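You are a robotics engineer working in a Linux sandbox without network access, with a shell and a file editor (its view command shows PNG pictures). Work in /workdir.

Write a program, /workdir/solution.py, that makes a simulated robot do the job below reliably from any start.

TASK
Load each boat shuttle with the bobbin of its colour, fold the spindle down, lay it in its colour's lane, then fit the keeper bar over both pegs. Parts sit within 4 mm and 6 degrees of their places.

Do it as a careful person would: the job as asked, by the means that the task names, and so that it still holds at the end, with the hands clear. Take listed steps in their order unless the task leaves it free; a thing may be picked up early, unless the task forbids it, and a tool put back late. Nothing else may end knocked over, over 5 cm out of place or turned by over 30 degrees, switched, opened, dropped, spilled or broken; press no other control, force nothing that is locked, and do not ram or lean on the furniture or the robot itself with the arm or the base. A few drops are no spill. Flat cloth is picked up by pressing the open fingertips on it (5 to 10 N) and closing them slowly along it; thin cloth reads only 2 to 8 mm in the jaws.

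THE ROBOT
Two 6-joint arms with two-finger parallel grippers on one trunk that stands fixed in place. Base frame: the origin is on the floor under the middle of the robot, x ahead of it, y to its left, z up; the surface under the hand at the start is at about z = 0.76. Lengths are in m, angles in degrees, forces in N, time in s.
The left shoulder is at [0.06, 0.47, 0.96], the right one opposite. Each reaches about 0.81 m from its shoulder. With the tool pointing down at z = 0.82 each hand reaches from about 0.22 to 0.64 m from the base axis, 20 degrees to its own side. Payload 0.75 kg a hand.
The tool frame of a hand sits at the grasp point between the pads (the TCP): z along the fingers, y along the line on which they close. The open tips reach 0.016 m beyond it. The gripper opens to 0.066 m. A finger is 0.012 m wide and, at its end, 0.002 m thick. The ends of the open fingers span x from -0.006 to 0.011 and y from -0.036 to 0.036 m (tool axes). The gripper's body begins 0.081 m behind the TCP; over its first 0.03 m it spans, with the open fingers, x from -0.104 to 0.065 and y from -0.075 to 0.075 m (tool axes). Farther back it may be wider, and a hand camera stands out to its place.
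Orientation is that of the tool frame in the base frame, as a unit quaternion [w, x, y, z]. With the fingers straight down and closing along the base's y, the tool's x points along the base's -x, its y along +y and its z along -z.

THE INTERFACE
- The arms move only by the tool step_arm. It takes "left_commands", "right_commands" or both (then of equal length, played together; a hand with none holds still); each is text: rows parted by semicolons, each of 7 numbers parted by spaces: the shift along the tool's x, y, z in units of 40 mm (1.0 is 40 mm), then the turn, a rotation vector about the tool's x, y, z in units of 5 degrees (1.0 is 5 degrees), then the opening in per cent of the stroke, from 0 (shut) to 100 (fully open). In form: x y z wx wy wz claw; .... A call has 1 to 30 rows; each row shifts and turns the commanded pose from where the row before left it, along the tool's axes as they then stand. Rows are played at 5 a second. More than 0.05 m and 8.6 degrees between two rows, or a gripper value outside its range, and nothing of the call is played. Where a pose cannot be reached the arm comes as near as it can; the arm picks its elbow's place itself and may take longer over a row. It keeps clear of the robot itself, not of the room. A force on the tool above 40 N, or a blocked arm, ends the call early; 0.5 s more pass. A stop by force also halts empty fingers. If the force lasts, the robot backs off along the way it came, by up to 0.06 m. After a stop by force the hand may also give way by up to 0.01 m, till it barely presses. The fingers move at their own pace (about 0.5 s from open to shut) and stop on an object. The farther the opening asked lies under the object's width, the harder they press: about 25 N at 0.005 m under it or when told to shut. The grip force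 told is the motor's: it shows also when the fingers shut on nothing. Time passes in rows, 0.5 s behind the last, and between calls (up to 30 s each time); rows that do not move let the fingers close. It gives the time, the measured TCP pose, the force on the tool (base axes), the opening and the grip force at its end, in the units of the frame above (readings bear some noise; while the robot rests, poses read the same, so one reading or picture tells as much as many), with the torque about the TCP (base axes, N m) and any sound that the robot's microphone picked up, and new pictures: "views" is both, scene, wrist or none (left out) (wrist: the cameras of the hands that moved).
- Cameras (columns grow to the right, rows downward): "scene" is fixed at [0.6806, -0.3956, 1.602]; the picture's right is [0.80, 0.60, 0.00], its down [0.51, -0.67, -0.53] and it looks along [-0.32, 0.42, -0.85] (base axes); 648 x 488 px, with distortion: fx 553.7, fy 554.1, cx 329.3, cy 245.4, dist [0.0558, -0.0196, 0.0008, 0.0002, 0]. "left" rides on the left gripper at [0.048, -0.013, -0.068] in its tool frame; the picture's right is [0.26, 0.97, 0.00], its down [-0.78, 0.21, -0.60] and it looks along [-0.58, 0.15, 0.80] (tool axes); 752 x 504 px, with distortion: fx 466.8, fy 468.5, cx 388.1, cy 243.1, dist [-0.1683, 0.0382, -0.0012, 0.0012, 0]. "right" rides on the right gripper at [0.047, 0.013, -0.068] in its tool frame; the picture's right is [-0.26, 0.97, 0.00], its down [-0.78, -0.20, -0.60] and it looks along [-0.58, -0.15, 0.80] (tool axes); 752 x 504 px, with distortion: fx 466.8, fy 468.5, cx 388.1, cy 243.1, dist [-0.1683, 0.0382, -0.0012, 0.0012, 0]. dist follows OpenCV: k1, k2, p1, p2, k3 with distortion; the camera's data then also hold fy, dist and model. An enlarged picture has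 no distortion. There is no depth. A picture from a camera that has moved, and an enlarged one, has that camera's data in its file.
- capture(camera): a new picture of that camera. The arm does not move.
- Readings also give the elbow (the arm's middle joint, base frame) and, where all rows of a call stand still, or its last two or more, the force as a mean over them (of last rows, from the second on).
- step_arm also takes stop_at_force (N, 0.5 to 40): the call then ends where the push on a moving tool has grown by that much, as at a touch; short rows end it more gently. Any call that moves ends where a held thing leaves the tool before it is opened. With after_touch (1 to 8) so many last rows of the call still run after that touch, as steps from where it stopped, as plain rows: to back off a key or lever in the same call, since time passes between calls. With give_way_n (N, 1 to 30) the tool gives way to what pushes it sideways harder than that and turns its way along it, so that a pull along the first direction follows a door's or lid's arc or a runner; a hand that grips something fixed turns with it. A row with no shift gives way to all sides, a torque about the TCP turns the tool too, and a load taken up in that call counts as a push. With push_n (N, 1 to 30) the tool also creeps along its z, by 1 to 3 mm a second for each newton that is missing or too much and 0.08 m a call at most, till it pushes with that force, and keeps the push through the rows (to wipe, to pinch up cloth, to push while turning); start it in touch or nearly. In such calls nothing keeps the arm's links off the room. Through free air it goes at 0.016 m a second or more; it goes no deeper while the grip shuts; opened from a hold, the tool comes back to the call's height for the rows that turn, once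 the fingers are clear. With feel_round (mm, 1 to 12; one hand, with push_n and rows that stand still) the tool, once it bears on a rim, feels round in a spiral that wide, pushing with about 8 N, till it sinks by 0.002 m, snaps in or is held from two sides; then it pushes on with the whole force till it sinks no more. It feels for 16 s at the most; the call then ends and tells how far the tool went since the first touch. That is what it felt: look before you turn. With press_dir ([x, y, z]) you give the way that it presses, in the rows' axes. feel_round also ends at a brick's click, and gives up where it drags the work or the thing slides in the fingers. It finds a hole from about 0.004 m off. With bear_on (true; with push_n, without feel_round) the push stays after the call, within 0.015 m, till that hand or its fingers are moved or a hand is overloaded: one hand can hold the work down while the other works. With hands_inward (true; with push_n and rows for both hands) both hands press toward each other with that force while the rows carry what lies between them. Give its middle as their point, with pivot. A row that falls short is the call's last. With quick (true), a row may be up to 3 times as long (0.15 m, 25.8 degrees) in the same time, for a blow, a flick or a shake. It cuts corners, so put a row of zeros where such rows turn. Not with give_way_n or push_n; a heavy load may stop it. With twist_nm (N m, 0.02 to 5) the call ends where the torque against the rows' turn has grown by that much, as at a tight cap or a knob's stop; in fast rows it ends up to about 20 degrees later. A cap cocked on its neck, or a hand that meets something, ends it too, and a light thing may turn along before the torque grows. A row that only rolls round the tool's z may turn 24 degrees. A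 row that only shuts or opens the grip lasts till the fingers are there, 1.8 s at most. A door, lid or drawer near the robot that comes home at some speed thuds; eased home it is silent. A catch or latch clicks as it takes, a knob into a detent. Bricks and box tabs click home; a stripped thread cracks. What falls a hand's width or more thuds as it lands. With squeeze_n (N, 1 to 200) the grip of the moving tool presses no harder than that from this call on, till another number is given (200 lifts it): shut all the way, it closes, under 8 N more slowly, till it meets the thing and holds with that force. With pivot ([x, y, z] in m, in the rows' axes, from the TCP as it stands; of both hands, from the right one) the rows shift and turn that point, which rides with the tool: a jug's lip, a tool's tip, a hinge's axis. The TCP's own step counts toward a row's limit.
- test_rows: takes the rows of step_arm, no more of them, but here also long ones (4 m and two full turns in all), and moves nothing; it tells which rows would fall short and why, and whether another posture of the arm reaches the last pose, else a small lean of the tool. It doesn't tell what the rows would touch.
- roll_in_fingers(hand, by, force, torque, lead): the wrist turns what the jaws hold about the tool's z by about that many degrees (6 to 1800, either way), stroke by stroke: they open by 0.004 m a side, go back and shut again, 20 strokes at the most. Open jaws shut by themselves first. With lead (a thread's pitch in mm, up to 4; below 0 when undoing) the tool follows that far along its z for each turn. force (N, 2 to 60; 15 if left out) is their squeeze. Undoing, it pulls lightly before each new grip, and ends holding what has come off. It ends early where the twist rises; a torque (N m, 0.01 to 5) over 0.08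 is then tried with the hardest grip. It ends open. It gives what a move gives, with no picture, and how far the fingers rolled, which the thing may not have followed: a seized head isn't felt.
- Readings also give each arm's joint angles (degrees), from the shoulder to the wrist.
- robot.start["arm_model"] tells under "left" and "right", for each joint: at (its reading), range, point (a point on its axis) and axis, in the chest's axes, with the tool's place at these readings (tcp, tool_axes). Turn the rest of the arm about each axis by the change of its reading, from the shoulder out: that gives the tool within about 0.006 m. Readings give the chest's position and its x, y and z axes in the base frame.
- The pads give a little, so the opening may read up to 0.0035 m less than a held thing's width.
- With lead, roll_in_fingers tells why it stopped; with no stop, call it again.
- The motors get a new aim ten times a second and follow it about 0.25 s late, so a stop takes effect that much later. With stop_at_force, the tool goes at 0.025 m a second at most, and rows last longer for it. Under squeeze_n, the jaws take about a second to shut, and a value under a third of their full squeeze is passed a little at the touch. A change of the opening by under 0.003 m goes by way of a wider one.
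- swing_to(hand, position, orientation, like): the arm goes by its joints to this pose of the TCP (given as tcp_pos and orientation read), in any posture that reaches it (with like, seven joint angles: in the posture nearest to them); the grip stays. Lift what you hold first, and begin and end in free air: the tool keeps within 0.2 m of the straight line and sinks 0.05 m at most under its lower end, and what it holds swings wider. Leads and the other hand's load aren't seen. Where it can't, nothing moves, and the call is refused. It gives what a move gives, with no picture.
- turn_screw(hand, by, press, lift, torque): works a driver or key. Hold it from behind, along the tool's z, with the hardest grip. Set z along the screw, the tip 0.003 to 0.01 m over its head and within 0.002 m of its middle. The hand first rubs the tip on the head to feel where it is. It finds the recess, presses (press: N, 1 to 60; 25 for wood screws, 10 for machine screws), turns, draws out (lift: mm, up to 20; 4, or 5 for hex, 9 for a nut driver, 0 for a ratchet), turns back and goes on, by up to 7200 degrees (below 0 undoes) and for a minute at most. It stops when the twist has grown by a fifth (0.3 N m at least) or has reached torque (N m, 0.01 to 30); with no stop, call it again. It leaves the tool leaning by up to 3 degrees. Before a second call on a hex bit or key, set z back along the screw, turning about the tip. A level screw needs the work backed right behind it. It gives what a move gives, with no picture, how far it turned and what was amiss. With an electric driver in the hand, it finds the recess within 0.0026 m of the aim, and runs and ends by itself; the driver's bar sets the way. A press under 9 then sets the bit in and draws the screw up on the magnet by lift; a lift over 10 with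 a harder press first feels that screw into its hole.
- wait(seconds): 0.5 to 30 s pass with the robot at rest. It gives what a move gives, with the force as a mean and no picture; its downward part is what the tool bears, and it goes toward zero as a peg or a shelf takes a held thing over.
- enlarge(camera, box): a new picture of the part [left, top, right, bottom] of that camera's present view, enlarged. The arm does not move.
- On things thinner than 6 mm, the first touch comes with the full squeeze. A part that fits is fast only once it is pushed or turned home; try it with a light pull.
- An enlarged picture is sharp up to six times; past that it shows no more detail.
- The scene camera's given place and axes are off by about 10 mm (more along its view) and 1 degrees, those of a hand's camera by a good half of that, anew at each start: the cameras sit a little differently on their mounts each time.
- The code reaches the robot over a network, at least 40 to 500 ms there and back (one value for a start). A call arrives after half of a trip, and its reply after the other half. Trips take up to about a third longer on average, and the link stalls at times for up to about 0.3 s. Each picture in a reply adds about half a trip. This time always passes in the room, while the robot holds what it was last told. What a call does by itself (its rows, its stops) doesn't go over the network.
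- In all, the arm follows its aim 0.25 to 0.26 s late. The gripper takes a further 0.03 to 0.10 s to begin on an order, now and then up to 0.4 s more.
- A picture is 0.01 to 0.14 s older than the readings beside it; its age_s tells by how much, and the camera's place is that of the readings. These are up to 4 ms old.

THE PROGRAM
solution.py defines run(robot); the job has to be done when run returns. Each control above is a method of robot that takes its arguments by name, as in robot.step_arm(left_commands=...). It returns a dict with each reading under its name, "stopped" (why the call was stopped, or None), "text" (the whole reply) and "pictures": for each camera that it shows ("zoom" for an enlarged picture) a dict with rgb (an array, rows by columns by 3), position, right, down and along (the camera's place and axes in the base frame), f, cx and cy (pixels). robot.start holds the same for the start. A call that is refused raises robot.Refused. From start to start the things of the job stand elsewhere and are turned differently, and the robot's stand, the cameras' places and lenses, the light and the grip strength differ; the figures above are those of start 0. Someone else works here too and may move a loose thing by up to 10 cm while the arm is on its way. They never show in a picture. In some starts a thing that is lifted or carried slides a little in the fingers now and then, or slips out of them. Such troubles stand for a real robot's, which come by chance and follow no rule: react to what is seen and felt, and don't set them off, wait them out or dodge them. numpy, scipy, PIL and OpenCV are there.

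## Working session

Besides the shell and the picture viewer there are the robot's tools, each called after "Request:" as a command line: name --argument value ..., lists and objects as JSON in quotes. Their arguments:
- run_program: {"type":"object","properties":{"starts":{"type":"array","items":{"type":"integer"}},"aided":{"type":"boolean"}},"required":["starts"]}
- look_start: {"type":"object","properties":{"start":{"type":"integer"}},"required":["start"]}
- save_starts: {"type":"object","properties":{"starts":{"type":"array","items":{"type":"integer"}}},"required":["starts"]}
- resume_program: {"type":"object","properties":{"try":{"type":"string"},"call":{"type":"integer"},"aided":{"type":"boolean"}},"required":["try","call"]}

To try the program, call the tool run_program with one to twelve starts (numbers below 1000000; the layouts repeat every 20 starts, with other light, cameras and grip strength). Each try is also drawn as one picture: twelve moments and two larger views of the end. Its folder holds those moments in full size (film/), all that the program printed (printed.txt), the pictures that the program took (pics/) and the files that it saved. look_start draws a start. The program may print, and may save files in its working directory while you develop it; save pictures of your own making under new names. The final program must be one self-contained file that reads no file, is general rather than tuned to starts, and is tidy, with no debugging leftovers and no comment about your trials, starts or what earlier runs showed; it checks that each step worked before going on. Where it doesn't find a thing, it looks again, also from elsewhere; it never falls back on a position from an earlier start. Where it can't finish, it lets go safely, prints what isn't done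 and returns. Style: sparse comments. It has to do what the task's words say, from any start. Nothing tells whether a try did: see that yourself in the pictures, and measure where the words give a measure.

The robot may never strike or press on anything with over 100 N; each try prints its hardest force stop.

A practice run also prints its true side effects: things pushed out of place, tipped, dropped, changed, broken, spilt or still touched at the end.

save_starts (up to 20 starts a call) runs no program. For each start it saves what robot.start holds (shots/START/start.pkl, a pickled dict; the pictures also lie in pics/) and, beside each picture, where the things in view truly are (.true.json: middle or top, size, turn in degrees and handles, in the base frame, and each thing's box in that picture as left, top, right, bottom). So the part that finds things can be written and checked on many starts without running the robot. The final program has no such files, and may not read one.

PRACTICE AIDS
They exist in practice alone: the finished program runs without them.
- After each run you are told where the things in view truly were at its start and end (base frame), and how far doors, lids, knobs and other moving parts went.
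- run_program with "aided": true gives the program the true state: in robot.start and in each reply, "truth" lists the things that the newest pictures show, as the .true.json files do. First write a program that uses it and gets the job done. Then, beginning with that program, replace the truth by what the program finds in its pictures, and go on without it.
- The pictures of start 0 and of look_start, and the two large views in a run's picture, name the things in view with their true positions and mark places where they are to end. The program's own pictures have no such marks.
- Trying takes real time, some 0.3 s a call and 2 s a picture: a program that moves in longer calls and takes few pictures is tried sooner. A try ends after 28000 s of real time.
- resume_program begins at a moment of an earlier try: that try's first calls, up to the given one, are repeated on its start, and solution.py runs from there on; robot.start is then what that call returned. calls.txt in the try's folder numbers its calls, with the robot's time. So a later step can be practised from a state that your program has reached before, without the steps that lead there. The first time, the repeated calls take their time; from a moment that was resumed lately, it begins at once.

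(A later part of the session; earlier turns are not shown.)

```bash
cd /workdir; cat dev/p5_world.py dev/p6_plan.py
```

```text
# ---------------------------------------------------------------- what is where

class World:
    def __init__(self, robot):
        self.robot, self.belief = robot, Belief()
        self.arms = [Arm(robot, self.belief, side) for side in ("left", "right")]
        overview = robot.start["pictures"]["scene"]
        self.scene_camera = Node(self.belief, doubt((8, 8, 16), 1), local=camera_pose(overview))
        self.overview = View(overview, self.scene_camera, self.arm_solids(self.scene_camera))
        self.rack, self.bar = Rack(self.belief), Bar(self.belief)
        self.shuttles, self.spindles, self.bobbins = (
            {colour: kind(self.belief, colour) for colour in COLOURS} for kind in (Shuttle, Spindle, Bobbin))
        self.loose = [self.rack, *self.shuttles.values(), *self.bobbins.values(), self.bar]
        self.parts = self.loose + list(self.spindles.values())
        self.fixtures = []

    def holder(self, part):
        return next((arm for arm in self.arms if part.rides_on(arm.tool)), None)

    def load_of(self, arm):
        return next((part for part in self.loose if part.parent is arm.tool), None)

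    def solids_but(self, part):
        """Of all that is known and does not ride on the part."""
        solids = [carry(p.pose, p.solids) for p in self.parts if p.found and not p.rides_on(part)]
        return np.concatenate([np.zeros((0, 8, 3)), *solids, *self.fixtures])

    def arm_solids(self, camera):
        return np.concatenate([arm.solids(opening=arm.opening + 10)[:6] if camera is arm.camera else arm.solids()
                               for arm in self.arms])

    # ------------------------------------------------------------ changes of hold

    def clamp(self, part, arm):
        """The pads centre the part and square it; it can still slide and turn between them."""
        local = inverse(arm.tool.pose) @ part.pose
        across = unit(np.cross(local[:3, 2], np.cross(Y, local[:3, 2]))) if part.round else local[:3, 1] * np.sign(local[1, 1])
        local = spin(np.cross(across, Y)) @ local
        local[1, 3] = 0
        to_part = adjoint(inverse(local))
        part.reset(arm.tool, local, to_part @ doubt((1.5, 0.3, 1.5), (0.5, 2.5, 0.5)) @ to_part.T)
        part.play = to_part @ doubt((4, 0.3, 4), (0.5, 7, 0.5)) @ to_part.T

    def leave(self, part, base=None):
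        part.attach(base, part.free_play / 4)
        part.play = part.free_play

    def thread(self, bobbin, spindle):
        bobbin.play = doubt((0.5, 0.5, 3), (0.5, 0.5, 0))
        bobbin.reset(spindle, shift(z=spindle.collar), bobbin.play)

    def discover(self, part, pose):
        """Starts a part afresh: flat on the table, or loosely placed if other things lie under it."""
        rest, height = min(part.rests, key=lambda r: abs(abs(r[0][2, 2]) - abs(pose[2, 2])) + abs(TABLE + r[1] * MM - pose[2, 3]))
        along = pose[:3, 2] if abs(rest[2, 2]) < 0.5 else pose[:3, 0]
        level = frame((*pose[:2, 3], TABLE + height * MM)) @ spin(Z * heading(along)) @ rest
        if part.round:
            part.reset(None, level, doubt((30, 30, 8), (3, 3, 0)) if rest[2, 2] > 0.5 else doubt((8, 30, 30), (20, 6, 0)))
        elif part is not self.rack and room(carry(level, part.skin) * (1, 1, 0) + Z * (TABLE + 8 * MM), self.solids_but(part)) < -4 * MM:
            part.reset(None, level, doubt((30, 30, 15), (10, 6, 20)))
        else:
            level[2, 3] = TABLE
            part.reset(None, level, doubt((30, 30, 1), (0.5, 0.5, 20)))
        part.found, part.play = True, part.free_play
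        if isinstance(part, Shuttle) and not self.spindles[part.colour].found:
            spindle = self.spindles[part.colour]
            spindle.found, spindle.parent = True, part
            spindle.set_angle(0, 0.3)

    # ------------------------------------------------------------ taking pictures

    def glance(self, arm, *wanted):
        arm.play([arm.aim], views="wrist")
        return self.study(arm.reply["pictures"][arm.side], arm.camera, wanted)

    def scan(self, *wanted):
        return self.study(self.robot.capture(camera="scene")["pictures"]["scene"], self.scene_camera, wanted)

    def zoom(self, points, *wanted):
        """Enlarges the scene picture round the points."""
        pixels = self.overview.project(carry(inverse(self.scene_camera.pose), points))
        size = self.overview.size
        half = size / 2 * np.clip(((np.ptp(pixels, axis=0) + 30) / size).max(), 1 / 6, 1)
        middle = np.clip((pixels.min(0) + pixels.max(0)) / 2, half, size - half)
        box = [int(value) for value in (*(middle - half), *(middle + half))]
        return self.study(self.robot.enlarge(camera="scene", box=box)["pictures"]["zoom"], self.scene_camera, wanted)

    def inspect(self, *parts):
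        return self.zoom(np.concatenate([carry(part.pose, part.skin) for part in parts]), *parts)

    # ------------------------------------------------------------ reading them

    def study(self, picture, camera, wanted=()):
        """Updates all parts in the picture, hunts for those wanted, and gives the ones seen."""
        view = View(picture, camera, self.arm_solids(camera))
        order = sorted(self.loose, key=lambda part: (part.round, part not in wanted and part is not self.rack))
        return [part for part in order if self.locate(view, part, part in wanted)]

    def locate(self, view, part, wanted):
        others = [carry(p.pose, p.solids) for p in self.parts if p.found and p is not part]
        solids = carry(inverse(view.camera.pose), np.concatenate(others + [self.arm_solids(view.camera)]))
        best = self.track(view, part, solids) if part.found else None
        if best is None and wanted and part.parent is None and (part.missed or not part.found):
            best = self.hunt(view, part, solids)
        if best is None or best.hits < (16 if wanted else 40):
            return False
        for boost in (1, 4, 16):
            if self.belief.surprise(part, view.camera, best.pose, best.weight) < 30:
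                break
            if not wanted and best.hits < 60:
                return False
            part.loosen(part.play * boost)
        self.belief.observe(part, view.camera, best.pose, best.weight)
        part.missed = False
        return True

    def track(self, view, part, solids):
        """Looks near the expected place. A part that should show there and does not is marked as missed."""
        expected, spread = inverse(view.camera.pose) @ part.pose, self.belief.spread(part, view.camera)
        showing = len(view.outline(part, expected, solids)[0])
        if showing < 16:
            return None
        play = spread + part.play / 2 + doubt(0.5, 0.2)
        best = self.best_fit(view, part, [expected], play, solids, 0.05)
        if best is None or best.share < 0.9:
            draws = expected @ twists(DICE.multivariate_normal(np.zeros(6), 2 * spread + part.play, 3000))
            guesses = [part.without_spin(pose, expected) for pose in view.sift(part, draws, (spread + part.play) / 9, 2)]
            guesses += [expected @ shift(x) for x in (-6, -3, 3, 6) if part is self.bar]
            other = self.best_fit(view, part, guesses, play, solids, 0.05)
            if best is None or other is not None and other.score > best.score + 4:
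                best = other
        if best is None and showing > part.edge_count / 2:
            part.missed = True
        return best

    def hunt(self, view, part, solids):
        draws = view.scatter(part)
        guesses = view.sift(part, draws, doubt((4, 4, 2), 2), 5) if len(draws) else []
        best = self.best_fit(view, part, [guess @ flip for guess in guesses for flip in part.flips], doubt(4, 2), solids, 0.35)
        if best is None or best.hits < 0.35 * part.edge_count:
            return None
        self.discover(part, view.camera.pose @ best.pose)
        expected = inverse(view.camera.pose) @ part.pose
        return view.fit(part, part.without_spin(best.pose, expected), doubt(4, 2), solids)

    def best_fit(self, view, part, guesses, spread, solids, likeness):
        sightings = [view.fit(part, guess, spread, solids) for guess in guesses]
        sightings = [s for s in sightings if s.share > 0.6 and view.likeness(part, s.pose[None])[0] > likeness]
        return max(sightings, key=lambda sighting: sighting.score, default=None)


# ---------------------------------------------------------------- keeping clear

class Surroundings:
    """What an arm, with all that it holds, has to keep clear of. Distances are in mm."""

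    def __init__(self, world, arm, spared=()):
        self.arm = arm
        parts = [p for p in world.parts if p.found and not any(p.rides_on(s) for s in (arm.tool, *spared))]
        others = [other.solids() for other in world.arms if other is not arm]
        self.solids = np.concatenate([carry(p.pose, p.solids) for p in parts] + others + world.fixtures)
        self.points = np.concatenate([carry(p.pose, p.skin) for p in parts] + [s.reshape(-1, 3) for s in others]
                                     + [skin(solids) for solids in world.fixtures])
        self.load = [carry(inverse(arm.tool.pose) @ p.pose, p.solids) for p in world.parts if p.rides_on(arm.tool)]

    def distances(self, solids):
        corners = solids.reshape(-1, 3)
        near = ((self.points > corners.min(0) - 0.04) & (self.points < corners.max(0) + 0.04)).all(1)
        return min(room(self.points[near], solids), room(corners, self.solids), corners[:, 2].min() - TABLE) / MM

    def clearance(self, angles, opening=None):
        """For the fingers and for the rest of the arm."""
        solids = self.arm.solids(angles, opening)
        return self.distances(solids[:6]), min(self.distances(solids[6:]), (solids[6:, :, 2].min() - TABLE) / MM - 15)

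    def least(self, angles):
        load = [self.distances(carry(self.arm.linkage.tool_at(angles), solids)) for solids in self.load]
        return min(*self.clearance(angles), *load)

    def route(self, goal):
        """The lowest clear way to the posture: up by the shoulder, across and down."""
        start = self.arm.angles
        needed = min(15, self.least(start) - 2, self.least(goal) - 2)
        for lift in (0, 3, 6, 10, 14, 19, 25, 32):
            top = min(self.arm.linkage.tool_at(angles)[2, 3] for angles in (start, goal)) + lift * 8 * MM
            corners = [start]
            for angles in (start, goal):
                rise = max(0, top - self.arm.linkage.tool_at(angles)[2, 3]) / (8 * MM) * DEG
                corners.append(angles - rise * np.eye(6)[1])
            corners.append(goal)
            path = [start] + [angles for a, b in zip(corners, corners[1:])
                              for angles in np.linspace(a, b, int(np.abs(b - a).max() / (2.5 * DEG)) + 2)[1:]]
            if all(self.least(angles) >= needed for angles in DICE.permutation(path)):
                return path
        raise Setback(f"the {self.arm.side} arm finds no clear way")
```

```bash
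cd /workdir; cat dev/p7_job.py
```

```text
# ---------------------------------------------------------------- handling

def backed(tool, distance=55):
    """The pose from which the tool comes in."""
    return frame(unit(Z - tool[:3, 2]) * distance * MM) @ tool


class Hands:
    """Getting about, looking, taking and leaving."""

    def __init__(self, robot):
        self.robot, self.world = robot, World(robot)
        self.left, self.right = self.world.arms
        self.calibrated = []

    # ------------------------------------------------------------ getting about

    def travel(self, arm, tool):
        angles = arm.posture(tool)
        if angles is None:
            raise Setback(f"the {arm.side} arm cannot reach")
        for other in self.world.arms:
            if other is not arm:
                self.park(other)
        arm.follow(Surroundings(self.world, arm).route(angles))

    def park(self, arm):
        shoulder = arm.linkage.pivots[1]
        spot = frame((shoulder[0] + 0.22, shoulder[1], TABLE + 0.28)) @ pointing(0)
        if length(gap(spot, arm.tool.pose)[:3]) > 40 * MM:
            arm.follow(Surroundings(self.world, arm).route(arm.posture(spot)))

    def cost(self, around, tool, opening, lift):
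        """How awkward a tool pose is, with the way in from lift mm above; infinite if it can't be had."""
        arm = around.arm
        angles = arm.posture(tool) if tool[2, 2] < -0.3 else None
        above = None if angles is None else arm.linkage.solve(raised(tool, lift), angles)
        if above is None:
            return np.inf
        fingers, body = around.clearance(angles, opening)
        if fingers < 0.5 or body < 4:
            return np.inf
        slack = min(arm.linkage.slack(angles), arm.linkage.slack(above)) / DEG
        blind = hidden(self.world.scene_camera.pose[:3, 3], raised(tool, -40)[None, :3, 3], arm.solids(angles, opening))[0]
        return max(0, 20 - slack) + 2 * max(0, 4 - fingers) + max(0, 18 - body) + 6 * blind + abs(angles[5]) + abs(angles[3])

    def choose(self, arm, part, goals, lift):
        """The best grasp for taking the part and setting it at one of the goals, or None."""
        around = Surroundings(self.world, arm, [part])
        options = [(penalty + self.cost(around, part.pose @ grasp, part.opening, 50), grasp) for penalty, grasp in part.grasps()]
        least, best = np.inf, None
        for cost, grasp in sorted(options, key=lambda option: option[0]):
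            if cost >= least:
                break
            cost += min(self.cost(around, goal @ grasp, part.width + 8, lift) for goal in goals)
            if cost < least:
                least, best = cost, grasp
        return best

    def best_seat(self, arm, part, base, seats, lift):
        """The seat on base that the arm can best bring the held part to."""
        around = Surroundings(self.world, arm)
        costs = [self.cost(around, base.pose @ seat @ inverse(part.local), part.width + 5, lift) for seat in seats]
        if np.isinf(min(costs)):
            self.set_down(arm, part, self.table_spots(part))
            raise Setback(f"the {part.name} cannot be brought to its place as it was held")
        return seats[np.argmin(costs)]

    # ------------------------------------------------------------ finding things

    def look_at(self, arm, point, swing=0, tilt=0, wanted=()):
        """Turns the hand camera on a point; swing is the view's turn away from the arm's direction."""
        target = carry(arm.camera.local, unit(np.array([0, -0.2, 1])) * 0.26)
        azimuth = heading(point - arm.linkage.pivots[1]) + swing * DEG
        around = Surroundings(self.world, arm)
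        for lean in (0, 12, -12, 24, 36):
            tool = frame(point) @ pointing(azimuth, (tilt + lean) * DEG) @ inverse(frame(target))
            angles = arm.posture(tool)
            if angles is not None and around.least(angles) > 30 and tool[2, 3] > TABLE + 0.12:
                self.travel(arm, tool)
                return self.world.glance(arm, *wanted)
        return []

    def nearer_arm(self, point):
        return min(self.world.arms, key=lambda arm: length(point - arm.linkage.pivots[1]))

    def calibrate(self, arm):
        """Shows the hand camera known parts from several sides."""
        if arm in self.calibrated:
            return
        near = sorted((part for part in self.world.loose if part.found and not part.round and not self.world.holder(part)),
                      key=lambda part: length(part.pose[:3, 3] - arm.linkage.pivots[1]))
        looks = [(0, 0, 0), (-1, 0, 10), (-1, 70, -10), (-1, -60, 0), (0, 70, -10), (0, -60, 15)]
        for index, swing, tilt in looks if near else ():
            part = self.world.rack if index and self.world.rack.found else near[0]
            self.look_at(arm, part.pose[:3, 3], swing, tilt, [part])
        self.calibrated.append(arm)

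    def looks(self, parts):
        """Ever more thorough looks for the parts; each gives those that it shows."""
        world = self.world

        def known():
            return (part for part in list(parts) if part in parts and part.found)

        for part in known():
            yield world.inspect(*[p for p in known() if length(p.pose[:3, 3] - part.pose[:3, 3]) < 0.12])
        for arm in world.arms:
            self.park(arm)
        yield world.scan(*parts)
        for part in known():
            yield world.inspect(part)
        for part in known():
            yield self.look_at(self.nearer_arm(part.pose[:3, 3]), part.pose[:3, 3], wanted=parts)
        for part in parts:
            if part.parent is not None and not world.holder(part):
                world.leave(part)
            part.missed = True
        for arm in world.arms:
            self.park(arm)
        spots = lattice((0.36, 0.54), (0.08, -0.1, 0.26, -0.28, 0.44), (TABLE,))
        for spot in spots:
            yield world.zoom(spot + lattice((-0.16, 0.16), (-0.16, 0.16), (0,)), *parts)
        for spot in spots[np.argsort(spots[:, 1])]:
            yield self.look_at(self.nearer_arm(spot), spot, wanted=parts)

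    def find(self, *parts):
        missing = list(parts)
        for seen in self.looks(missing):
            missing[:] = [part for part in missing if part not in seen]
            if not missing:
                return
        for part in missing:
            part.found = False
        raise Setback("cannot find the " + " or the ".join(part.name for part in missing))

    def watch(self, arm, *parts):
        """Looks with both cameras, and stops if a part is not where it should show."""
        seen = self.world.glance(arm, *parts) + self.world.inspect(*parts)
        for part in parts:
            if part.missed and part not in seen and not self.world.holder(part):
                raise Setback(f"the {part.name} is not where it was")
        self.check_hold(arm)
        return seen

    # ------------------------------------------------------------ taking and leaving

    def check_hold(self, arm):
        part = self.world.load_of(arm)
        if part is not None and arm.opening < part.width - 6:
            self.world.leave(part)
            part.found = False
            raise Setback(f"the {part.name} slipped out of the fingers")

    def pick(self, arm, part, base, seats, lift):
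        """Takes the part so that it can be brought to one of the seats on base."""
        world = self.world
        self.calibrate(arm)
        for _ in range(4):
            grasp = self.choose(arm, part, [base.pose @ seat for seat in seats], lift)
            if grasp is None:
                raise Setback(f"the {arm.side} hand finds no grasp on the {part.name}")
            planned = part.pose @ grasp
            arm.open_to(part.opening)
            self.travel(arm, backed(planned))
            if part not in self.watch(arm, part):
                raise Setback(f"the {part.name} does not show")
            if length(carry(part.pose @ grasp, np.eye(3) * 0.08) - carry(planned, np.eye(3) * 0.08)).max() < 10 * MM:
                break
        else:
            raise Setback(f"the {part.name} does not stay put")
        arm.go(backed(part.pose @ grasp, 25), part.pose @ grasp, pace=14)
        world.glance(arm, part)
        if length(arm.miss(part.pose @ grasp, [0 * X]))[0] > 10:
            raise Setback(f"the fingers did not get round the {part.name}")
        arm.settle(part.pose @ grasp, 1.3, tries=3)
        arm.grip(0)
        if not -5 < arm.opening - part.width < 2.5:
            arm.grip(part.opening)
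            raise Setback(f"the fingers missed the {part.name}")
        if part.round:
            if part.pose[2, 2] > 0.9 and part.pose[2, 3] > TABLE + 5 * MM:
                world.fixtures.append(carry(frame((*part.pose[:2, 3], TABLE)), [post(0, 4, 0, 38), post(0, 25, 0, 12)]))
            if grasp[2, 2] > 0:
                part.local = part.local @ part.reversal
        world.clamp(part, arm)
        arm.go(raised(arm.tool.pose, 45 if part.round else 32), pace=12, free=False)
        world.glance(arm, part)
        self.check_hold(arm)

    def take(self, part, base, seats, lift):
        """Gets the part into the left hand, with the right one's help if need be."""
        if part.parent is not self.left.tool:
            self.find(base, part)
            if self.world.holder(part) or self.choose(self.left, part, [base.pose @ seat for seat in seats], lift) is None:
                self.pass_over(part, base, seats, lift)
            self.pick(self.left, part, base, seats, lift)
        elif base.missed:
            self.find(base)
        return self.best_seat(self.left, part, base, seats, lift)

    def pass_over(self, part, base, seats, lift):
        """The right hand sets the part on the rack, where both hands reach."""
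        rack = self.world.rack
        spots = self.rack_spots(part)
        if not spots:
            raise Setback(f"there is no room to pass the {part.name} over")
        if part.parent is not self.right.tool:
            self.pick(self.right, part, rack, spots, 40)
        self.set_down(self.right, part, [rack.pose @ spot for spot in spots])
        self.park(self.right)
        self.find(part)

    def rack_spots(self, part):
        """A bobbin stands in an empty lane; the bar lies on the laid shuttles."""
        rack = self.world.rack
        lanes = np.array(list(rack.lanes.values()))
        if part.round:
            return [shift(x, y, rack.floor) @ spin(Z * azimuth * DEG) for x in lanes for y in (-60, 60) for azimuth in range(0, 360, 45)]

        def is_borne(spot):
            points = carry(spot, np.outer(np.arange(-100, 101, 4), X) * MM) / MM
            borne = (np.abs(points[:, :1] - lanes).min(1) < 13) & (np.abs(points[:, 1]) < 75)
            return borne[:19].any() and borne[-19:].any() and room(carry(spot, part.skin), rack.solids[1:]) > 10 * MM

        return list(filter(is_borne, [shift(x, y, rack.floor + 26.4) @ spin(Z * yaw * DEG)
                                      for x in (-56, -28, 0, 28, 56) for y in (-35, 0, 35) for yaw in range(0, 360, 15)]))

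    def table_spots(self, part):
        solids = self.world.solids_but(part)
        spots = [frame(place) @ spin(Z * yaw * DEG) for place in lattice((0.4, 0.44), np.arange(-0.3, 0.46, 0.02), (TABLE,))
                 for yaw in range(0, 360, 45)]
        return [spot for spot in spots if room(carry(spot, part.skin), solids) > 12 * MM]

    def set_down(self, arm, part, spots):
        around = Surroundings(self.world, arm)
        costs = [self.cost(around, spot @ inverse(part.local), part.width + 8, 40)
                 + 40 * length(spot[:3, 3] - self.left.linkage.pivots[1]) for spot in spots]
        if np.isinf(min(costs, default=np.inf)):
            raise Setback(f"there is no room to set the {part.name} down")
        spot = spots[np.argmin(costs)]
        self.travel(arm, raised(spot @ inverse(part.local), 30))
        self.watch(arm, part)
        arm.go(raised(spot @ inverse(part.local), 6), pace=12)
        arm.go(raised(spot @ inverse(part.local), -0.5), pace=5, free=False)
        self.release(arm, part)

    def release(self, arm, part, base=None):
        self.check_hold(arm)
        arm.grip(part.width + 9)
        self.world.leave(part, base)
        arm.go(backed(arm.tool.pose, 50), pace=14)

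    def recover(self):
        """Gets the hands clear and looks at everything anew."""
        world = self.world
        for arm in world.arms:
            with suppress(Setback):
                self.check_hold(arm)
            part = world.load_of(arm)
            for height in (100, 60, 30):
                away = raised(arm.tool.pose, height) if part else backed(arm.tool.pose, height)
                if arm.tool.pose[2, 3] < TABLE + 0.19 and arm.line([away]):
                    arm.go(away, pace=12, free=False)
                    break
        for arm in world.arms:
            self.park(arm)
        world.scan(*world.loose)
```

```bash
cd /workdir; cat dev/p8_steps.py dev/dbg.py
```

```text
# ---------------------------------------------------------------- the job

class Job(Hands):
    def load(self, colour):
        world, arm = self.world, self.left
        bobbin, spindle, shuttle = world.bobbins[colour], world.spindles[colour], world.shuttles[colour]
        self.find(shuttle)
        seat = self.take(bobbin, shuttle, [spindle.local @ seat for seat in spindle.seats()], 95)

        def at(depth):
            return shuttle.pose @ seat @ shift(z=spindle.tip - spindle.collar - depth) @ inverse(bobbin.local)

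        self.approach(arm, lambda: at(-20), shuttle, bobbin)
        arm.go(at(-5))
        self.watch(arm, shuttle, bobbin)
        mouth = [bobbin.local[:3, 3]]
        arm.settle(at(-3), 1, mouth)
        arm.creep(at(7), mouth, free=False)
        for depth in (7, 25, 55, 84):
            if depth > 7:
                arm.go(at(depth), pace=8, free=False)
            note("depth", depth, arm.miss(at(depth), mouth), arm.reply["left_contact_force"])
            if arm.miss(at(depth), mouth)[0, 2] > 5.5:
                raise Setback(f"the {bobbin.name} does not slide on")
        world.inspect(shuttle, bobbin)
        if length(arm.miss(at(84), mouth))[0] > 6 or shuttle.missed:
            raise Setback(f"the {bobbin.name} missed its spindle")
        self.release(arm, bobbin, spindle)
        world.thread(bobbin, spindle)
        spindle.loosen(spindle.free_play / 4)
        self.find(shuttle, bobbin)
        note("seat", bobbin.local[:3, 3] / MM, spindle.angle)

    def fold(self, colour):
        world, arm = self.world, self.left
        bobbin, spindle, shuttle = world.bobbins[colour], world.spindles[colour], world.shuttles[colour]
        self.find(shuttle, bobbin)
        around, start = Surroundings(world, arm, [shuttle]), spindle.angle

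        def touch(angle, hold, off=0):
            """Tool pose with the leading corner of the fingertips on the bobbin's back."""
            corner = (shuttle.hinge @ spin(Y * angle * DEG) @ shift(-9.5 - off, 0, 78))[:3, 3]
            return shuttle.pose @ frame(corner) @ hold

        holds = [(abs(tilt) / 4, spin(-Y * tilt * DEG) @ shift(-6, 0, 16) @ half @ pointing(0))
                 for tilt in (0, 15, -15, 30, -30) for half in HALF_TURNS]
        cost, hold = min(((penalty + self.cost(around, touch(start, hold, 14), 7, 35) + self.cost(around, touch(90, hold), 7, 35), hold)
                          for penalty, hold in holds), key=lambda option: option[0])
        if np.isinf(cost):
            raise Setback(f"the {spindle.name} is out of reach")
        arm.open_to(7)
        self.approach(arm, lambda: raised(touch(start, hold, 14), 35), shuttle, bobbin)
        arm.go(touch(start, hold, 12))
        arm.settle(touch(start, hold, 12), 2, tries=2)
        for end in (30, 65, 93):
            if end > start:
                arm.go(*[touch(angle, hold) for angle in np.linspace(start, end, 5)], pace=8, free=False)
                spindle.set_angle(min(end, 90), 15)
                if end < 90:
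                    world.inspect(shuttle, bobbin)
                start = end
                note("fold", end, spindle.angle, arm.miss(touch(end, hold), [0 * X]), arm.reply["left_contact_force"])
        arm.go(raised(arm.tool.pose, 60))
        self.find(shuttle, bobbin)
        note("folded", spindle.angle, bobbin.local[:3, 3] / MM)

    def lay(self, colour):
        world, arm = self.world, self.left
        shuttle, rack = world.shuttles[colour], world.rack
        seat = self.take(shuttle, rack, rack.lane_seats(colour), 50)

        def at(aside, height, lean=1):
            """With lean, one corner of the hull hangs lowest; aside is the shift towards that corner."""
            return (rack.pose @ seat @ shift(aside, aside, height) @ spin(lean * DEG * np.array([-9, 1.6, 0]))
                    @ inverse(shuttle.local))

        self.approach(arm, lambda: at(0, 45, 0), rack, shuttle)
        arm.go(at(-2.5, 16))
        self.watch(arm, rack, shuttle)
        ends = carry(shuttle.local, np.array([(-70, 0, 0), (70, 0, 0)]) * MM)
        arm.settle(at(-2.5, 13), 1.3, ends, tries=3)
        for stage in ((-2.5, 7), (2, 7), (2, 3, 0.3), (0.5, -0.5, 0)):
            if len(stage) == 2:
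                arm.creep(at(*stage), ends, free=False)
            else:
                arm.go(at(*stage), pace=5, free=False)
            note("stage", stage, untwist(inverse(rack.pose @ seat) @ shuttle.pose) / np.repeat([MM, DEG], 3), arm.reply["left_contact_force"])
        world.inspect(rack, shuttle)
        note("held", untwist(inverse(rack.pose @ seat) @ shuttle.pose) / np.repeat([MM, DEG], 3))
        self.release(arm, shuttle, rack)
        world.glance(arm, rack, shuttle)
        self.find(rack, shuttle)
        note("laid", untwist(inverse(seat) @ shuttle.local) / np.repeat([MM, DEG], 3))

    def fit_bar(self, _):
        world, arm = self.world, self.left
        bar, rack = world.bar, world.rack
        seat = self.take(bar, rack, rack.bar_seats(), 50)

        def at(height):
            return rack.pose @ shift(z=height) @ seat @ inverse(bar.local)

        self.approach(arm, lambda: at(38), rack, bar)
        arm.go(at(26))
        self.watch(arm, rack, bar)
        holes = carry(bar.local, np.outer(rack.pegs, X) * MM)
        arm.settle(at(24), 0.9, holes)
        arm.creep(at(14), holes, free=False)
        for height in (14, 0.5):
            if height < 14:
                arm.go(at(height), pace=5, free=False)
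            note("height", height, arm.miss(at(height), holes).ravel(), arm.reply["left_contact_force"])
            if arm.miss(at(height), holes)[:, 2].mean() > 5:
                raise Setback("the bar does not slide over the pegs")
        world.inspect(rack, bar)
        self.release(arm, bar, rack)
        world.glance(arm, rack, bar)
        self.find(rack, bar)
        note("bar", untwist(inverse(seat) @ bar.local) / np.repeat([MM, DEG], 3))

    def approach(self, arm, tool, *parts):
        """Travels to the pose that tool() gives, again if the parts turn out to lie elsewhere."""
        for _ in range(3):
            planned = tool()
            self.travel(arm, planned)
            self.watch(arm, *parts)
            if length(gap(tool(), planned)[:3]) < 12 * MM and length(gap(tool(), planned)[3:]) < 10 * DEG:
                return
        raise Setback(f"the {parts[0].name} does not stay put")

    # ------------------------------------------------------------ what is done

    def is_seated(self, part, base, seats):
        if not (part.found and base.found) or self.world.holder(part):
            return False
        errors = [untwist(inverse(base.pose @ seat) @ part.pose) for seat in seats]
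        return any(length(error[:3]) < 3 * MM and length(error[3:]) < 3.5 * DEG and abs(error[4]) < 1.2 * DEG for error in errors)

    def undone(self):
        """The next step for each colour, and for the bar; as (step, colour, part that it moves, words)."""
        world, steps = self.world, []
        for colour in COLOURS:
            bobbin, spindle, shuttle = world.bobbins[colour], world.spindles[colour], world.shuttles[colour]
            if bobbin.parent is not spindle:
                steps.append((self.load, colour, bobbin, f"load the {shuttle.name}"))
            elif spindle.angle < 85:
                steps.append((self.fold, colour, spindle, f"fold the {spindle.name} down"))
            elif not self.is_seated(shuttle, world.rack, world.rack.lane_seats(colour)):
                steps.append((self.lay, colour, shuttle, f"lay the {shuttle.name} in its lane"))
        if not self.is_seated(world.bar, world.rack, world.rack.bar_seats()):
            steps.append((self.fit_bar, None, world.bar, "fit the keeper bar"))
        return steps

    def next_step(self, tries):
        """What is in a hand comes first, the bar last, and a step that keeps failing waits for the others."""
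        def rank(step):
            action, _, part, words = step
            return (not self.world.holder(part), tries[words] // 2, (self.fold, self.load, self.lay, self.fit_bar).index(action),
                    length(part.pose[:3, 3] - self.left.linkage.pivots[1]))

        steps = self.undone()
        steps = [step for step in steps if tries[step[3]] < TRIES and (step[0] != self.fit_bar or len(steps) == 1)]
        return min(steps, key=rank, default=None)

    def attempt(self, action, *arguments):
        try:
            action(*arguments)
            return True
        except (Setback, self.robot.Refused) as trouble:
            print(f"Setback: {trouble}")
            return False

    def survey(self):
        """With the hands out of the way, looks at all parts."""
        world = self.world
        for arm in world.arms:
            self.park(arm)
        seen = world.scan(*world.loose)
        for group in (world.shuttles.values(), [world.bar, *world.bobbins.values()]):
            parts = [part for part in (world.rack, *group) if part.found]
            seen += world.inspect(*parts) if parts else []
        if unseen := [part for part in world.loose if part not in seen]:
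            self.find(*unseen)

    def work(self):
        world, tries = self.world, Counter()
        self.attempt(self.survey)
        while step := self.next_step(tries):
            action, colour, part, words = step
            for arm in world.arms:
                if world.load_of(arm) not in (None, part):
                    self.attempt(self.put_away, arm)
            tries[words] += 1
            if not self.attempt(action, colour):
                any(self.attempt(self.recover) for _ in range(2))
            if not self.next_step(tries):
                for arm in world.arms:
                    if world.load_of(arm):
                        self.attempt(self.put_away, arm)
                    arm.open_to(OPEN)
                self.attempt(self.survey)
        words = [step[3] for step in self.undone()]
        print("Not done: " + "; ".join(words) if words else "All three shuttles are loaded and laid, and the bar is fitted.")

    def put_away(self, arm):
        part = self.world.load_of(arm)
        self.set_down(arm, part, self.table_spots(part))


def run(robot):
    Job(robot).work()


# ================= development wrapper
import pickle, time, traceback, os
np.set_printoptions(precision=2, suppress=True, linewidth=220)
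_log = open('log.txt', 'w'); _S = dict(n=0, clock=0, pic=0, truth={}, t0=time.process_time()); _rec = []
def note(*a): print('%3d %5.0f' % (_S['n'], _S['clock']), *a, file=_log, flush=True)
def _overlay(world, view):
    im = np.ascontiguousarray((view.rgb ** .8 * 255).astype('u1')[:, :, ::-1]); ci = inverse(view.camera.pose)
    for p in world.parts:
        if not p.found: continue
        so = carry(ci, np.concatenate([carry(o.pose, o.solids) for o in world.parts if o.found and o is not p] + [world.arm_solids(view.camera)]))
        pose = ci @ p.pose; o = view.outline(p, pose, so)
        if len(o[0]) == 0: continue
        reach = max(2, .7 * view.focal[0] * MM / max(length(pose[:3, 3]), .08))
        px, ac, th = view.trace(pose, o, reach); uv = view.project(carry(pose, o[0])); hit = th & (np.abs(((px - uv) * ac).sum(1)) < .35 * reach)
        for (u, v), h in zip(uv, hit): cv2.circle(im, (int(round(u)), int(round(v))), 1, (0, 255, 0) if h else (0, 0, 255), -1)
    return im
class _Robot:
    def __init__(s, r): s.r = r; s.start = r.start; s.Refused = r.Refused; _rec.append(('start', {}, r.start))
    def __getattr__(s, name):
        def call(**kw):
            out = getattr(s.r, name)(**kw); _S['n'] += 1; _S['clock'] = out.get('clock', _S['clock'])
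            _rec.append((name, kw, {k: v for k, v in out.items() if k != 'pictures'}))
            if out.get('stopped'): note('STOPPED', out['stopped'])
            for line in out.get('text', '').splitlines():
                if any(w in line.lower() for w in ('sound', 'thud', 'click', 'short', 'heard')): note('TEXT', line[:200])
            return out
        return call
_study = World.study
def study(self, picture, camera, wanted=(), *a, **k):
    _S['seen'] = []
    before = {p.name: p.pose for p in self.parts if p.found}
    r = _study(self, picture, camera, wanted, *a, **k); _S['pic'] += 1
    cam = 'scene' if camera is self.scene_camera else 'left' if camera is self.arms[0].camera else 'right'
    note('  pic', cam, ' '.join(_S['seen']), *[('MISS:' if p.missed else 'hid:') + ''.join(w[:2] for w in p.name.split()) for p in wanted if p not in r and p in self.loose])
    os.makedirs('ov', exist_ok=True)
    cv2.imwrite('ov/%03d_%s.jpg' % (_S['n'], cam), _overlay(self, View(picture, camera, self.arm_solids(camera))), [1, 88])
    return r
World.study = study
_locate = World.locate
def locate(self, view, part, wanted):
    _S['obs'] = None; _S['loose'] = ''; r = _locate(self, view, part, wanted)
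    if r and (wanted or _S['loose']): _S['seen'].append(_S['obs'])
    return r
World.locate = locate
_observe = Belief.observe
def observe(self, node, origin, seen, weight):
    e = self.relation(node, origin)[0]; chi = _surprise(self, node, origin, seen, weight); d = untwist(inverse(e) @ seen); b = _sightings.get(id(seen))
    _S['obs'] = '%s[%d/%d x%.0f%s %.1fmm %.1fd]' % (''.join(w[:2] for w in node.name.split()), b.hits, b.points, chi, _S['loose'], length(d[:3]) / MM, length(d[3:]) / DEG)
    _observe(self, node, origin, seen, weight); _sightings.clear()
Belief.observe = observe
_surprise = Belief.surprise
def surprise(self, *a):
    c = _surprise(self, *a)
    if c >= 30: _S['loose'] += '!%d' % c
    return c
Belief.surprise = surprise
_discover = World.discover
def discover(self, *a): _S['loose'] = 'NEW'; _discover(self, *a)
World.discover = discover
_sightings = {}; _sinit = Sighting.__init__
def sinit(self, *a, **k): _sinit(self, *a, **k); _sightings[id(self.pose)] = self
Sighting.__init__ = sinit
def _wrap(cls, name):
    f = getattr(cls, name)
    def g(self, *a, **k):
        note(name, *[getattr(x, 'name', getattr(x, 'side', x)) for x in a if isinstance(x, (str, Part, Arm))])
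        try: return f(self, *a, **k)
        except Setback as e:
            if not hasattr(e, 'told'): e.told = 1; note('SETBACK', name, e)
            raise
    setattr(cls, name, g)
for _n in 'load fold lay fit_bar survey'.split(): _wrap(Job, _n)
for _n in 'pick pass_over set_down recover'.split(): _wrap(Hands, _n)
_attempt = Job.attempt
def attempt(self, action, *a):
    def act(*a):
        try: action(*a)
        except self.robot.Refused as e: note('REFUSED', e); raise
    if _S['n'] > 900: raise KeyError('too many calls')
    return _attempt(self, act, *a)
Job.attempt = attempt
_settle = Arm.settle
def settle(self, goal, tolerance, points=((0, 0, 0),), *a, **k):
    n = _S['n']; _settle(self, goal, tolerance, points, *a, **k); note('  settle', _S['n'] - n, self.miss(goal, points).ravel())
Arm.settle = settle
_grip = Arm.grip
def grip(self, *a, **k):
    _grip(self, *a, **k); note('  grip', a, '->', round(self.opening, 1), self.reply[self.side + '_finger_force'], 'tilt %.0f' % np.degrees(np.arccos(-self.tool.pose[2, 2])), 'q', np.round(self.angles / DEG))
Arm.grip = grip
_follow = Arm.follow; _moves = []
def follow(self, path, *a, **k):
    before = (self.angles, self.aim, self.lag.state.copy())
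    try: _follow(self, path, *a, **k)
    finally: _moves.append((_S['n'], self.side, *before, np.array(path), self.aim, self.angles, k.get('free', a[1] if len(a) > 1 else True)))
Arm.follow = follow
_run = run
def run(robot):
    try: _run(_Robot(robot))
    except Exception:
        note(traceback.format_exc()); print(traceback.format_exc()[-300:])
    note('END cpu %.0f pics %d' % (time.process_time() - _S['t0'], _S['pic']))
    pickle.dump(_rec, open('rec.pkl', 'wb')); pickle.dump(_moves, open('moves.pkl', 'wb'))
```

```bash
cd /workdir; cat dev/ed.py dev/sm.sh dev/lib.py dev/t5.py dev/replay.py dev/t4.py dev/t2.py dev/mont.py
```

```text
def sub(f,a,b,n=1):
    f='/workdir/dev/'+{1:'p1_base',2:'p2_parts',3:'p3_view',4:'p4_arm',5:'p5_world',6:'p6_plan',7:'p7_job'}.get(f,f)+'.py'
    s=open(f).read(); assert s.count(a)>=1,(f,a); assert n==0 or s.count(a)==1,('multiple',a); open(f,'w').write(s.replace(a,b))
def between(f,a,b,new):
    f='/workdir/dev/'+{1:'p1_base',2:'p2_parts',3:'p3_view',4:'p4_arm',5:'p5_world',6:'p6_plan',7:'p7_job'}.get(f,f)+'.py'
    s=open(f).read(); assert s.count(a)==1,(s.count(a),a); i=s.index(a); j=s.index(b,i+1) if b else len(s); open(f,'w').write(s[:i]+new+s[j:])
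#!/bin/sh
# summary of runs: sm.sh 010
for d in /workdir/runs/$1_*; do echo "== $(basename $d) $(tail -1 $d/log.txt)"; grep -E 'SETBACK|STOPPED|REFUSED|TEXT|Error' $d/log.txt | cut -c1-170 | head -${2:-12}; done
import sys,glob,pickle,json,time,os
sys.path.insert(0,'/workdir/dev')
os.environ.setdefault('OMP_NUM_THREADS','1'); os.environ.setdefault('OPENBLAS_NUM_THREADS','1')
exec(compile(''.join(open(f).read() for f in sorted(glob.glob('/workdir/dev/p[0-9]_*.py'))),'/workdir/dev/all.py','exec'))
open('/workdir/dev/all.py','w').write(''.join(open(f).read() for f in sorted(glob.glob('/workdir/dev/p[0-9]_*.py'))))
np.set_printoptions(precision=2,suppress=True,linewidth=220)
from mont import mont
class Fake:
    def __init__(s,start): s.start=start
def true_poses(things):
    out={}
    for t in things:
        n=t['name']; w=n.split()
        k=w[0]+' shuttle' if 'boat' in n else 'rack' if 'rack' in n else 'bar' if 'keeper' in n else w[0]+' bobbin' if 'bobbin' in n else None
        if k: out[k]=frame([*t['centre'][:2],t['foot_top_z'][0]],turn(Z*t['yaw']*DEG))
    return out
def overlay(world,view,parts=None,arms=True):
    im=np.ascontiguousarray((view.rgb**.8*255).astype('u1')[:,:,::-1]); ci=inverse(view.camera.pose)
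    if arms:
        for s in carry(ci,world.arm_solids(view.camera)):
            for a,b in itertools.combinations(range(8),2):
                if bin(a^b).count('1')==1:
                    P=np.linspace(s[a],s[b],12); ok=P[:,2]>.01
                    if ok.sum()>1: cv2.polylines(im,[view.project(P[ok]).round().astype('i4')],False,(255,200,0),1)
    for p in parts or world.parts:
        if not p.found: continue
        so=carry(ci,np.concatenate([carry(o.pose,o.solids) for o in world.parts if o.found and o is not p]+[world.arm_solids(view.camera)]))
        pose=ci@p.pose; o=view.outline(p,pose,so)
        if len(o[0])==0: continue
        sc=view.focal[0]*MM/max(length(pose[:3,3]),.08); reach=max(2,.7*sc)
        px,ac,th=view.trace(pose,o,reach); uv=view.project(carry(pose,o[0])); hit=th&(np.abs(((px-uv)*ac).sum(1))<.35*reach)
        for (u,v),h in zip(uv,hit): cv2.circle(im,(int(round(u)),int(round(v))),1,(0,255,0) if h else (0,0,255),-1)
    return im
import sys; sys.path.insert(0,'/workdir/dev')
from replay import *
import sys
run=sys.argv[1]; g=program(run); globals().update({k:v for k,v in g.items() if k[0]!='_'}); run=sys.argv[1]
R=Replay(run,int(sys.argv[2])); J=Job(g['_Robot'](R))
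try: J.work()
except R.End as e: print(e)
w=J.world
"""replay a recorded run through the current code (valid while the call sequence is the same)"""
import sys,os,pickle,json,glob,cv2,numpy as np
os.environ.setdefault('OMP_NUM_THREADS','1')
import functools
@functools.lru_cache(None)
def index(run):
    rec=pickle.load(open(f'/workdir/runs/{run}/rec.pkl','rb')); fs=sorted(glob.glob(f'/workdir/runs/{run}/pics/*.png'),key=lambda f:int(os.path.basename(f).split('_')[0]))
    fs=[f for f in fs if not os.path.basename(f).startswith('000_')]
    ns=[n for n,(name,kw,r) in enumerate(rec) if name in('capture','enlarge') or kw.get('views') in('wrist','scene')]
    return dict(zip(ns,fs))
def pictures(run,n):
    out={}
    for f in [index(run)[n]] if n in index(run) else []:
        k=os.path.basename(f)[:-4].split('_')[1]; j=json.load(open(f[:-4]+'.json'))
        j={a:np.array(b) if isinstance(b,list) else b for a,b in j.items()}; j['rgb']=cv2.imread(f)[:,:,::-1].copy(); out[k]=j
    return out
class Replay:
    class Refused(Exception): pass
    class End(BaseException): pass
    def __init__(s,run,upto=10**9):
        s.run=run; s.rec=pickle.load(open(f'/workdir/runs/{run}/rec.pkl','rb')); s.start=s.rec[0][2]; s.n=0; s.upto=upto
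    def __getattr__(s,name):
        def call(**kw):
            s.n+=1
            if s.n>=len(s.rec) or s.n>s.upto: raise s.End('end')
            if s.rec[s.n][0]!=name or s.rec[s.n][1].get('views')!=kw.get('views'): raise s.End(f'diverged at {s.n}')
            return dict(s.rec[s.n][2],pictures=pictures(s.run,s.n))
        return call
def program(run=None):
    g={'__name__':'sol'}; f=f'/workdir/runs/{run}/solution.py' if run else '/workdir/solution.py'
    os.makedirs('/workdir/tmp',exist_ok=True); os.chdir('/workdir/tmp'); exec(compile(open(f).read(),f,'exec'),g); return g
# planning feasibility on the true layouts
from t2 import *
for i in map(int,sys.argv[1:]):
    w=true_world(i); J=Job.__new__(Job); J.world=w; J.left,J.right=w.arms; arm=J.left; out=[]; t0=time.time()
    for a in w.arms:
        sh=a.linkage.pivots[1]; a.linkage.angles=a.posture(frame((sh[0]+.22,sh[1],TABLE+.28))@pointing(0)); a.linkage.correct(np.zeros(6))
    if not all(p.found for p in w.loose): print(i,'incomplete'); continue
    def tilt(T): return round(np.degrees(np.arccos(-T[2,2])))
    for c in sorted(COLOURS,key=lambda c:length(w.bobbins[c].pose[:3,3]-arm.linkage.pivots[1])):
        b,sp=w.bobbins[c],w.spindles[c]; g=J.choose(arm,b,[sp.pose@s for s in sp.seats()],95); out.append(None if g is None else tilt(b.pose@g))
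        w.fixtures.append(carry(frame((*b.pose[:2,3],TABLE)),[post(0,4,0,38),post(0,25,0,12)]))
        w.thread(b,sp); sp.set_angle(90,1)
    for c in sorted(COLOURS,key=lambda c:length(w.shuttles[c].pose[:3,3]-arm.linkage.pivots[1])):
        s=w.shuttles[c]; g=J.choose(arm,s,[w.rack.pose@x for x in w.rack.lane_seats(c)],50); out.append(None if g is None else (tilt(s.pose@g),round(carry(g,(0,0,.016))[0]/MM)))
        s.reset(w.rack,w.rack.lane_seats(c)[0],doubt(1,1))
    b=w.bar; G=[w.rack.pose@x for x in w.rack.bar_seats()]; g=J.choose(arm,b,G,50); out.append(None if g is None else ('L',tilt(b.pose@g),round(carry(g,(0,0,.016))[0]/MM)))
    spots=[w.rack.pose@x for x in J.rack_spots(b)]; g=J.choose(J.right,b,spots,40); out.append(None if g is None else ('R',tilt(b.pose@g),round(carry(g,(0,0,.016))[0]/MM)))
    print(i,out,len(spots),'%.0fs'%(time.time()-t0),flush=True)
from lib import *
def true_world(i):
    st=pickle.load(open(f'shots/{i}/start.pkl','rb')); w=World(Fake(st)); tr={}
    for c in('scene','left','right'): tr.update(true_poses(json.load(open(f'shots/{i}/pics/000_{c}.true.json'))['things']))
    for p in w.loose:
        if p.name in tr: w.discover(p,tr[p.name]); p.local=tr[p.name]
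    return w
if __name__=='__main__':
  for i in range(20):
    w=true_world(i); arm=w.arms[1]; res=[]
    for off in(0,20,40,60,75):
        ok=[]
        for tilt in(0,10,-10,20,-20,30,-30):
            for sg,fl,gf in itertools.product((1,-1),(0,1),(0,1)):
                g=shift(sg*off,0,3)@pointing(fl*np.pi,tilt*DEG)@shift(z=-16)
                a=arm.posture(w.bar.pose@g)
                if a is None: continue
                G=w.rack.pose@shift(z=39)@spin(Z*np.pi*gf)@g
                b=arm.posture(G)
                if b is None or arm.posture(raised(G,35)) is None: continue
                ok.append((tilt,round(min(arm.linkage.slack(a),arm.linkage.slack(b))/DEG)))
        res.append((off,sorted(set(ok),key=lambda t:-t[1])[:2]))
    print(i,w.rack.pose[:2,3],w.bar.pose[:2,3],round(heading(w.bar.pose[:3,0])/DEG),[r for r in res if r[1]][:3])
import sys,cv2,numpy as np,glob,os
def mont(out,files,cols=2,w=752,h=504):
    ims=[]
    for f in files:
        im=cv2.imread(f) if isinstance(f,str) else f
        s=min(w/im.shape[1],h/im.shape[0]); im=cv2.resize(im,None,fx=s,fy=s,interpolation=cv2.INTER_AREA) if abs(s-1)>1e-3 else im
        c=np.zeros((h,w,3),np.uint8); c[:im.shape[0],:im.shape[1]]=im[:h,:w]
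        if isinstance(f,str): cv2.putText(c,os.path.basename(f)[:-4],(5,18),0,.6,(0,255,255),2)
        ims.append(c)
    while len(ims)%cols: ims.append(np.zeros((h,w,3),np.uint8))
    cv2.imwrite(out,np.vstack([np.hstack(ims[i:i+cols]) for i in range(0,len(ims),cols)]))
if __name__=='__main__':
    d=sys.argv[2]; cols=int(os.environ.get('C',2)); w=int(os.environ.get('W',752))
    fs=[]
    for a in sys.argv[3:]: fs+=sorted(glob.glob(f'{d}/{a}*.[pj][np]g'))
    mont(sys.argv[1],fs,cols,w,int(w*504/752))
```

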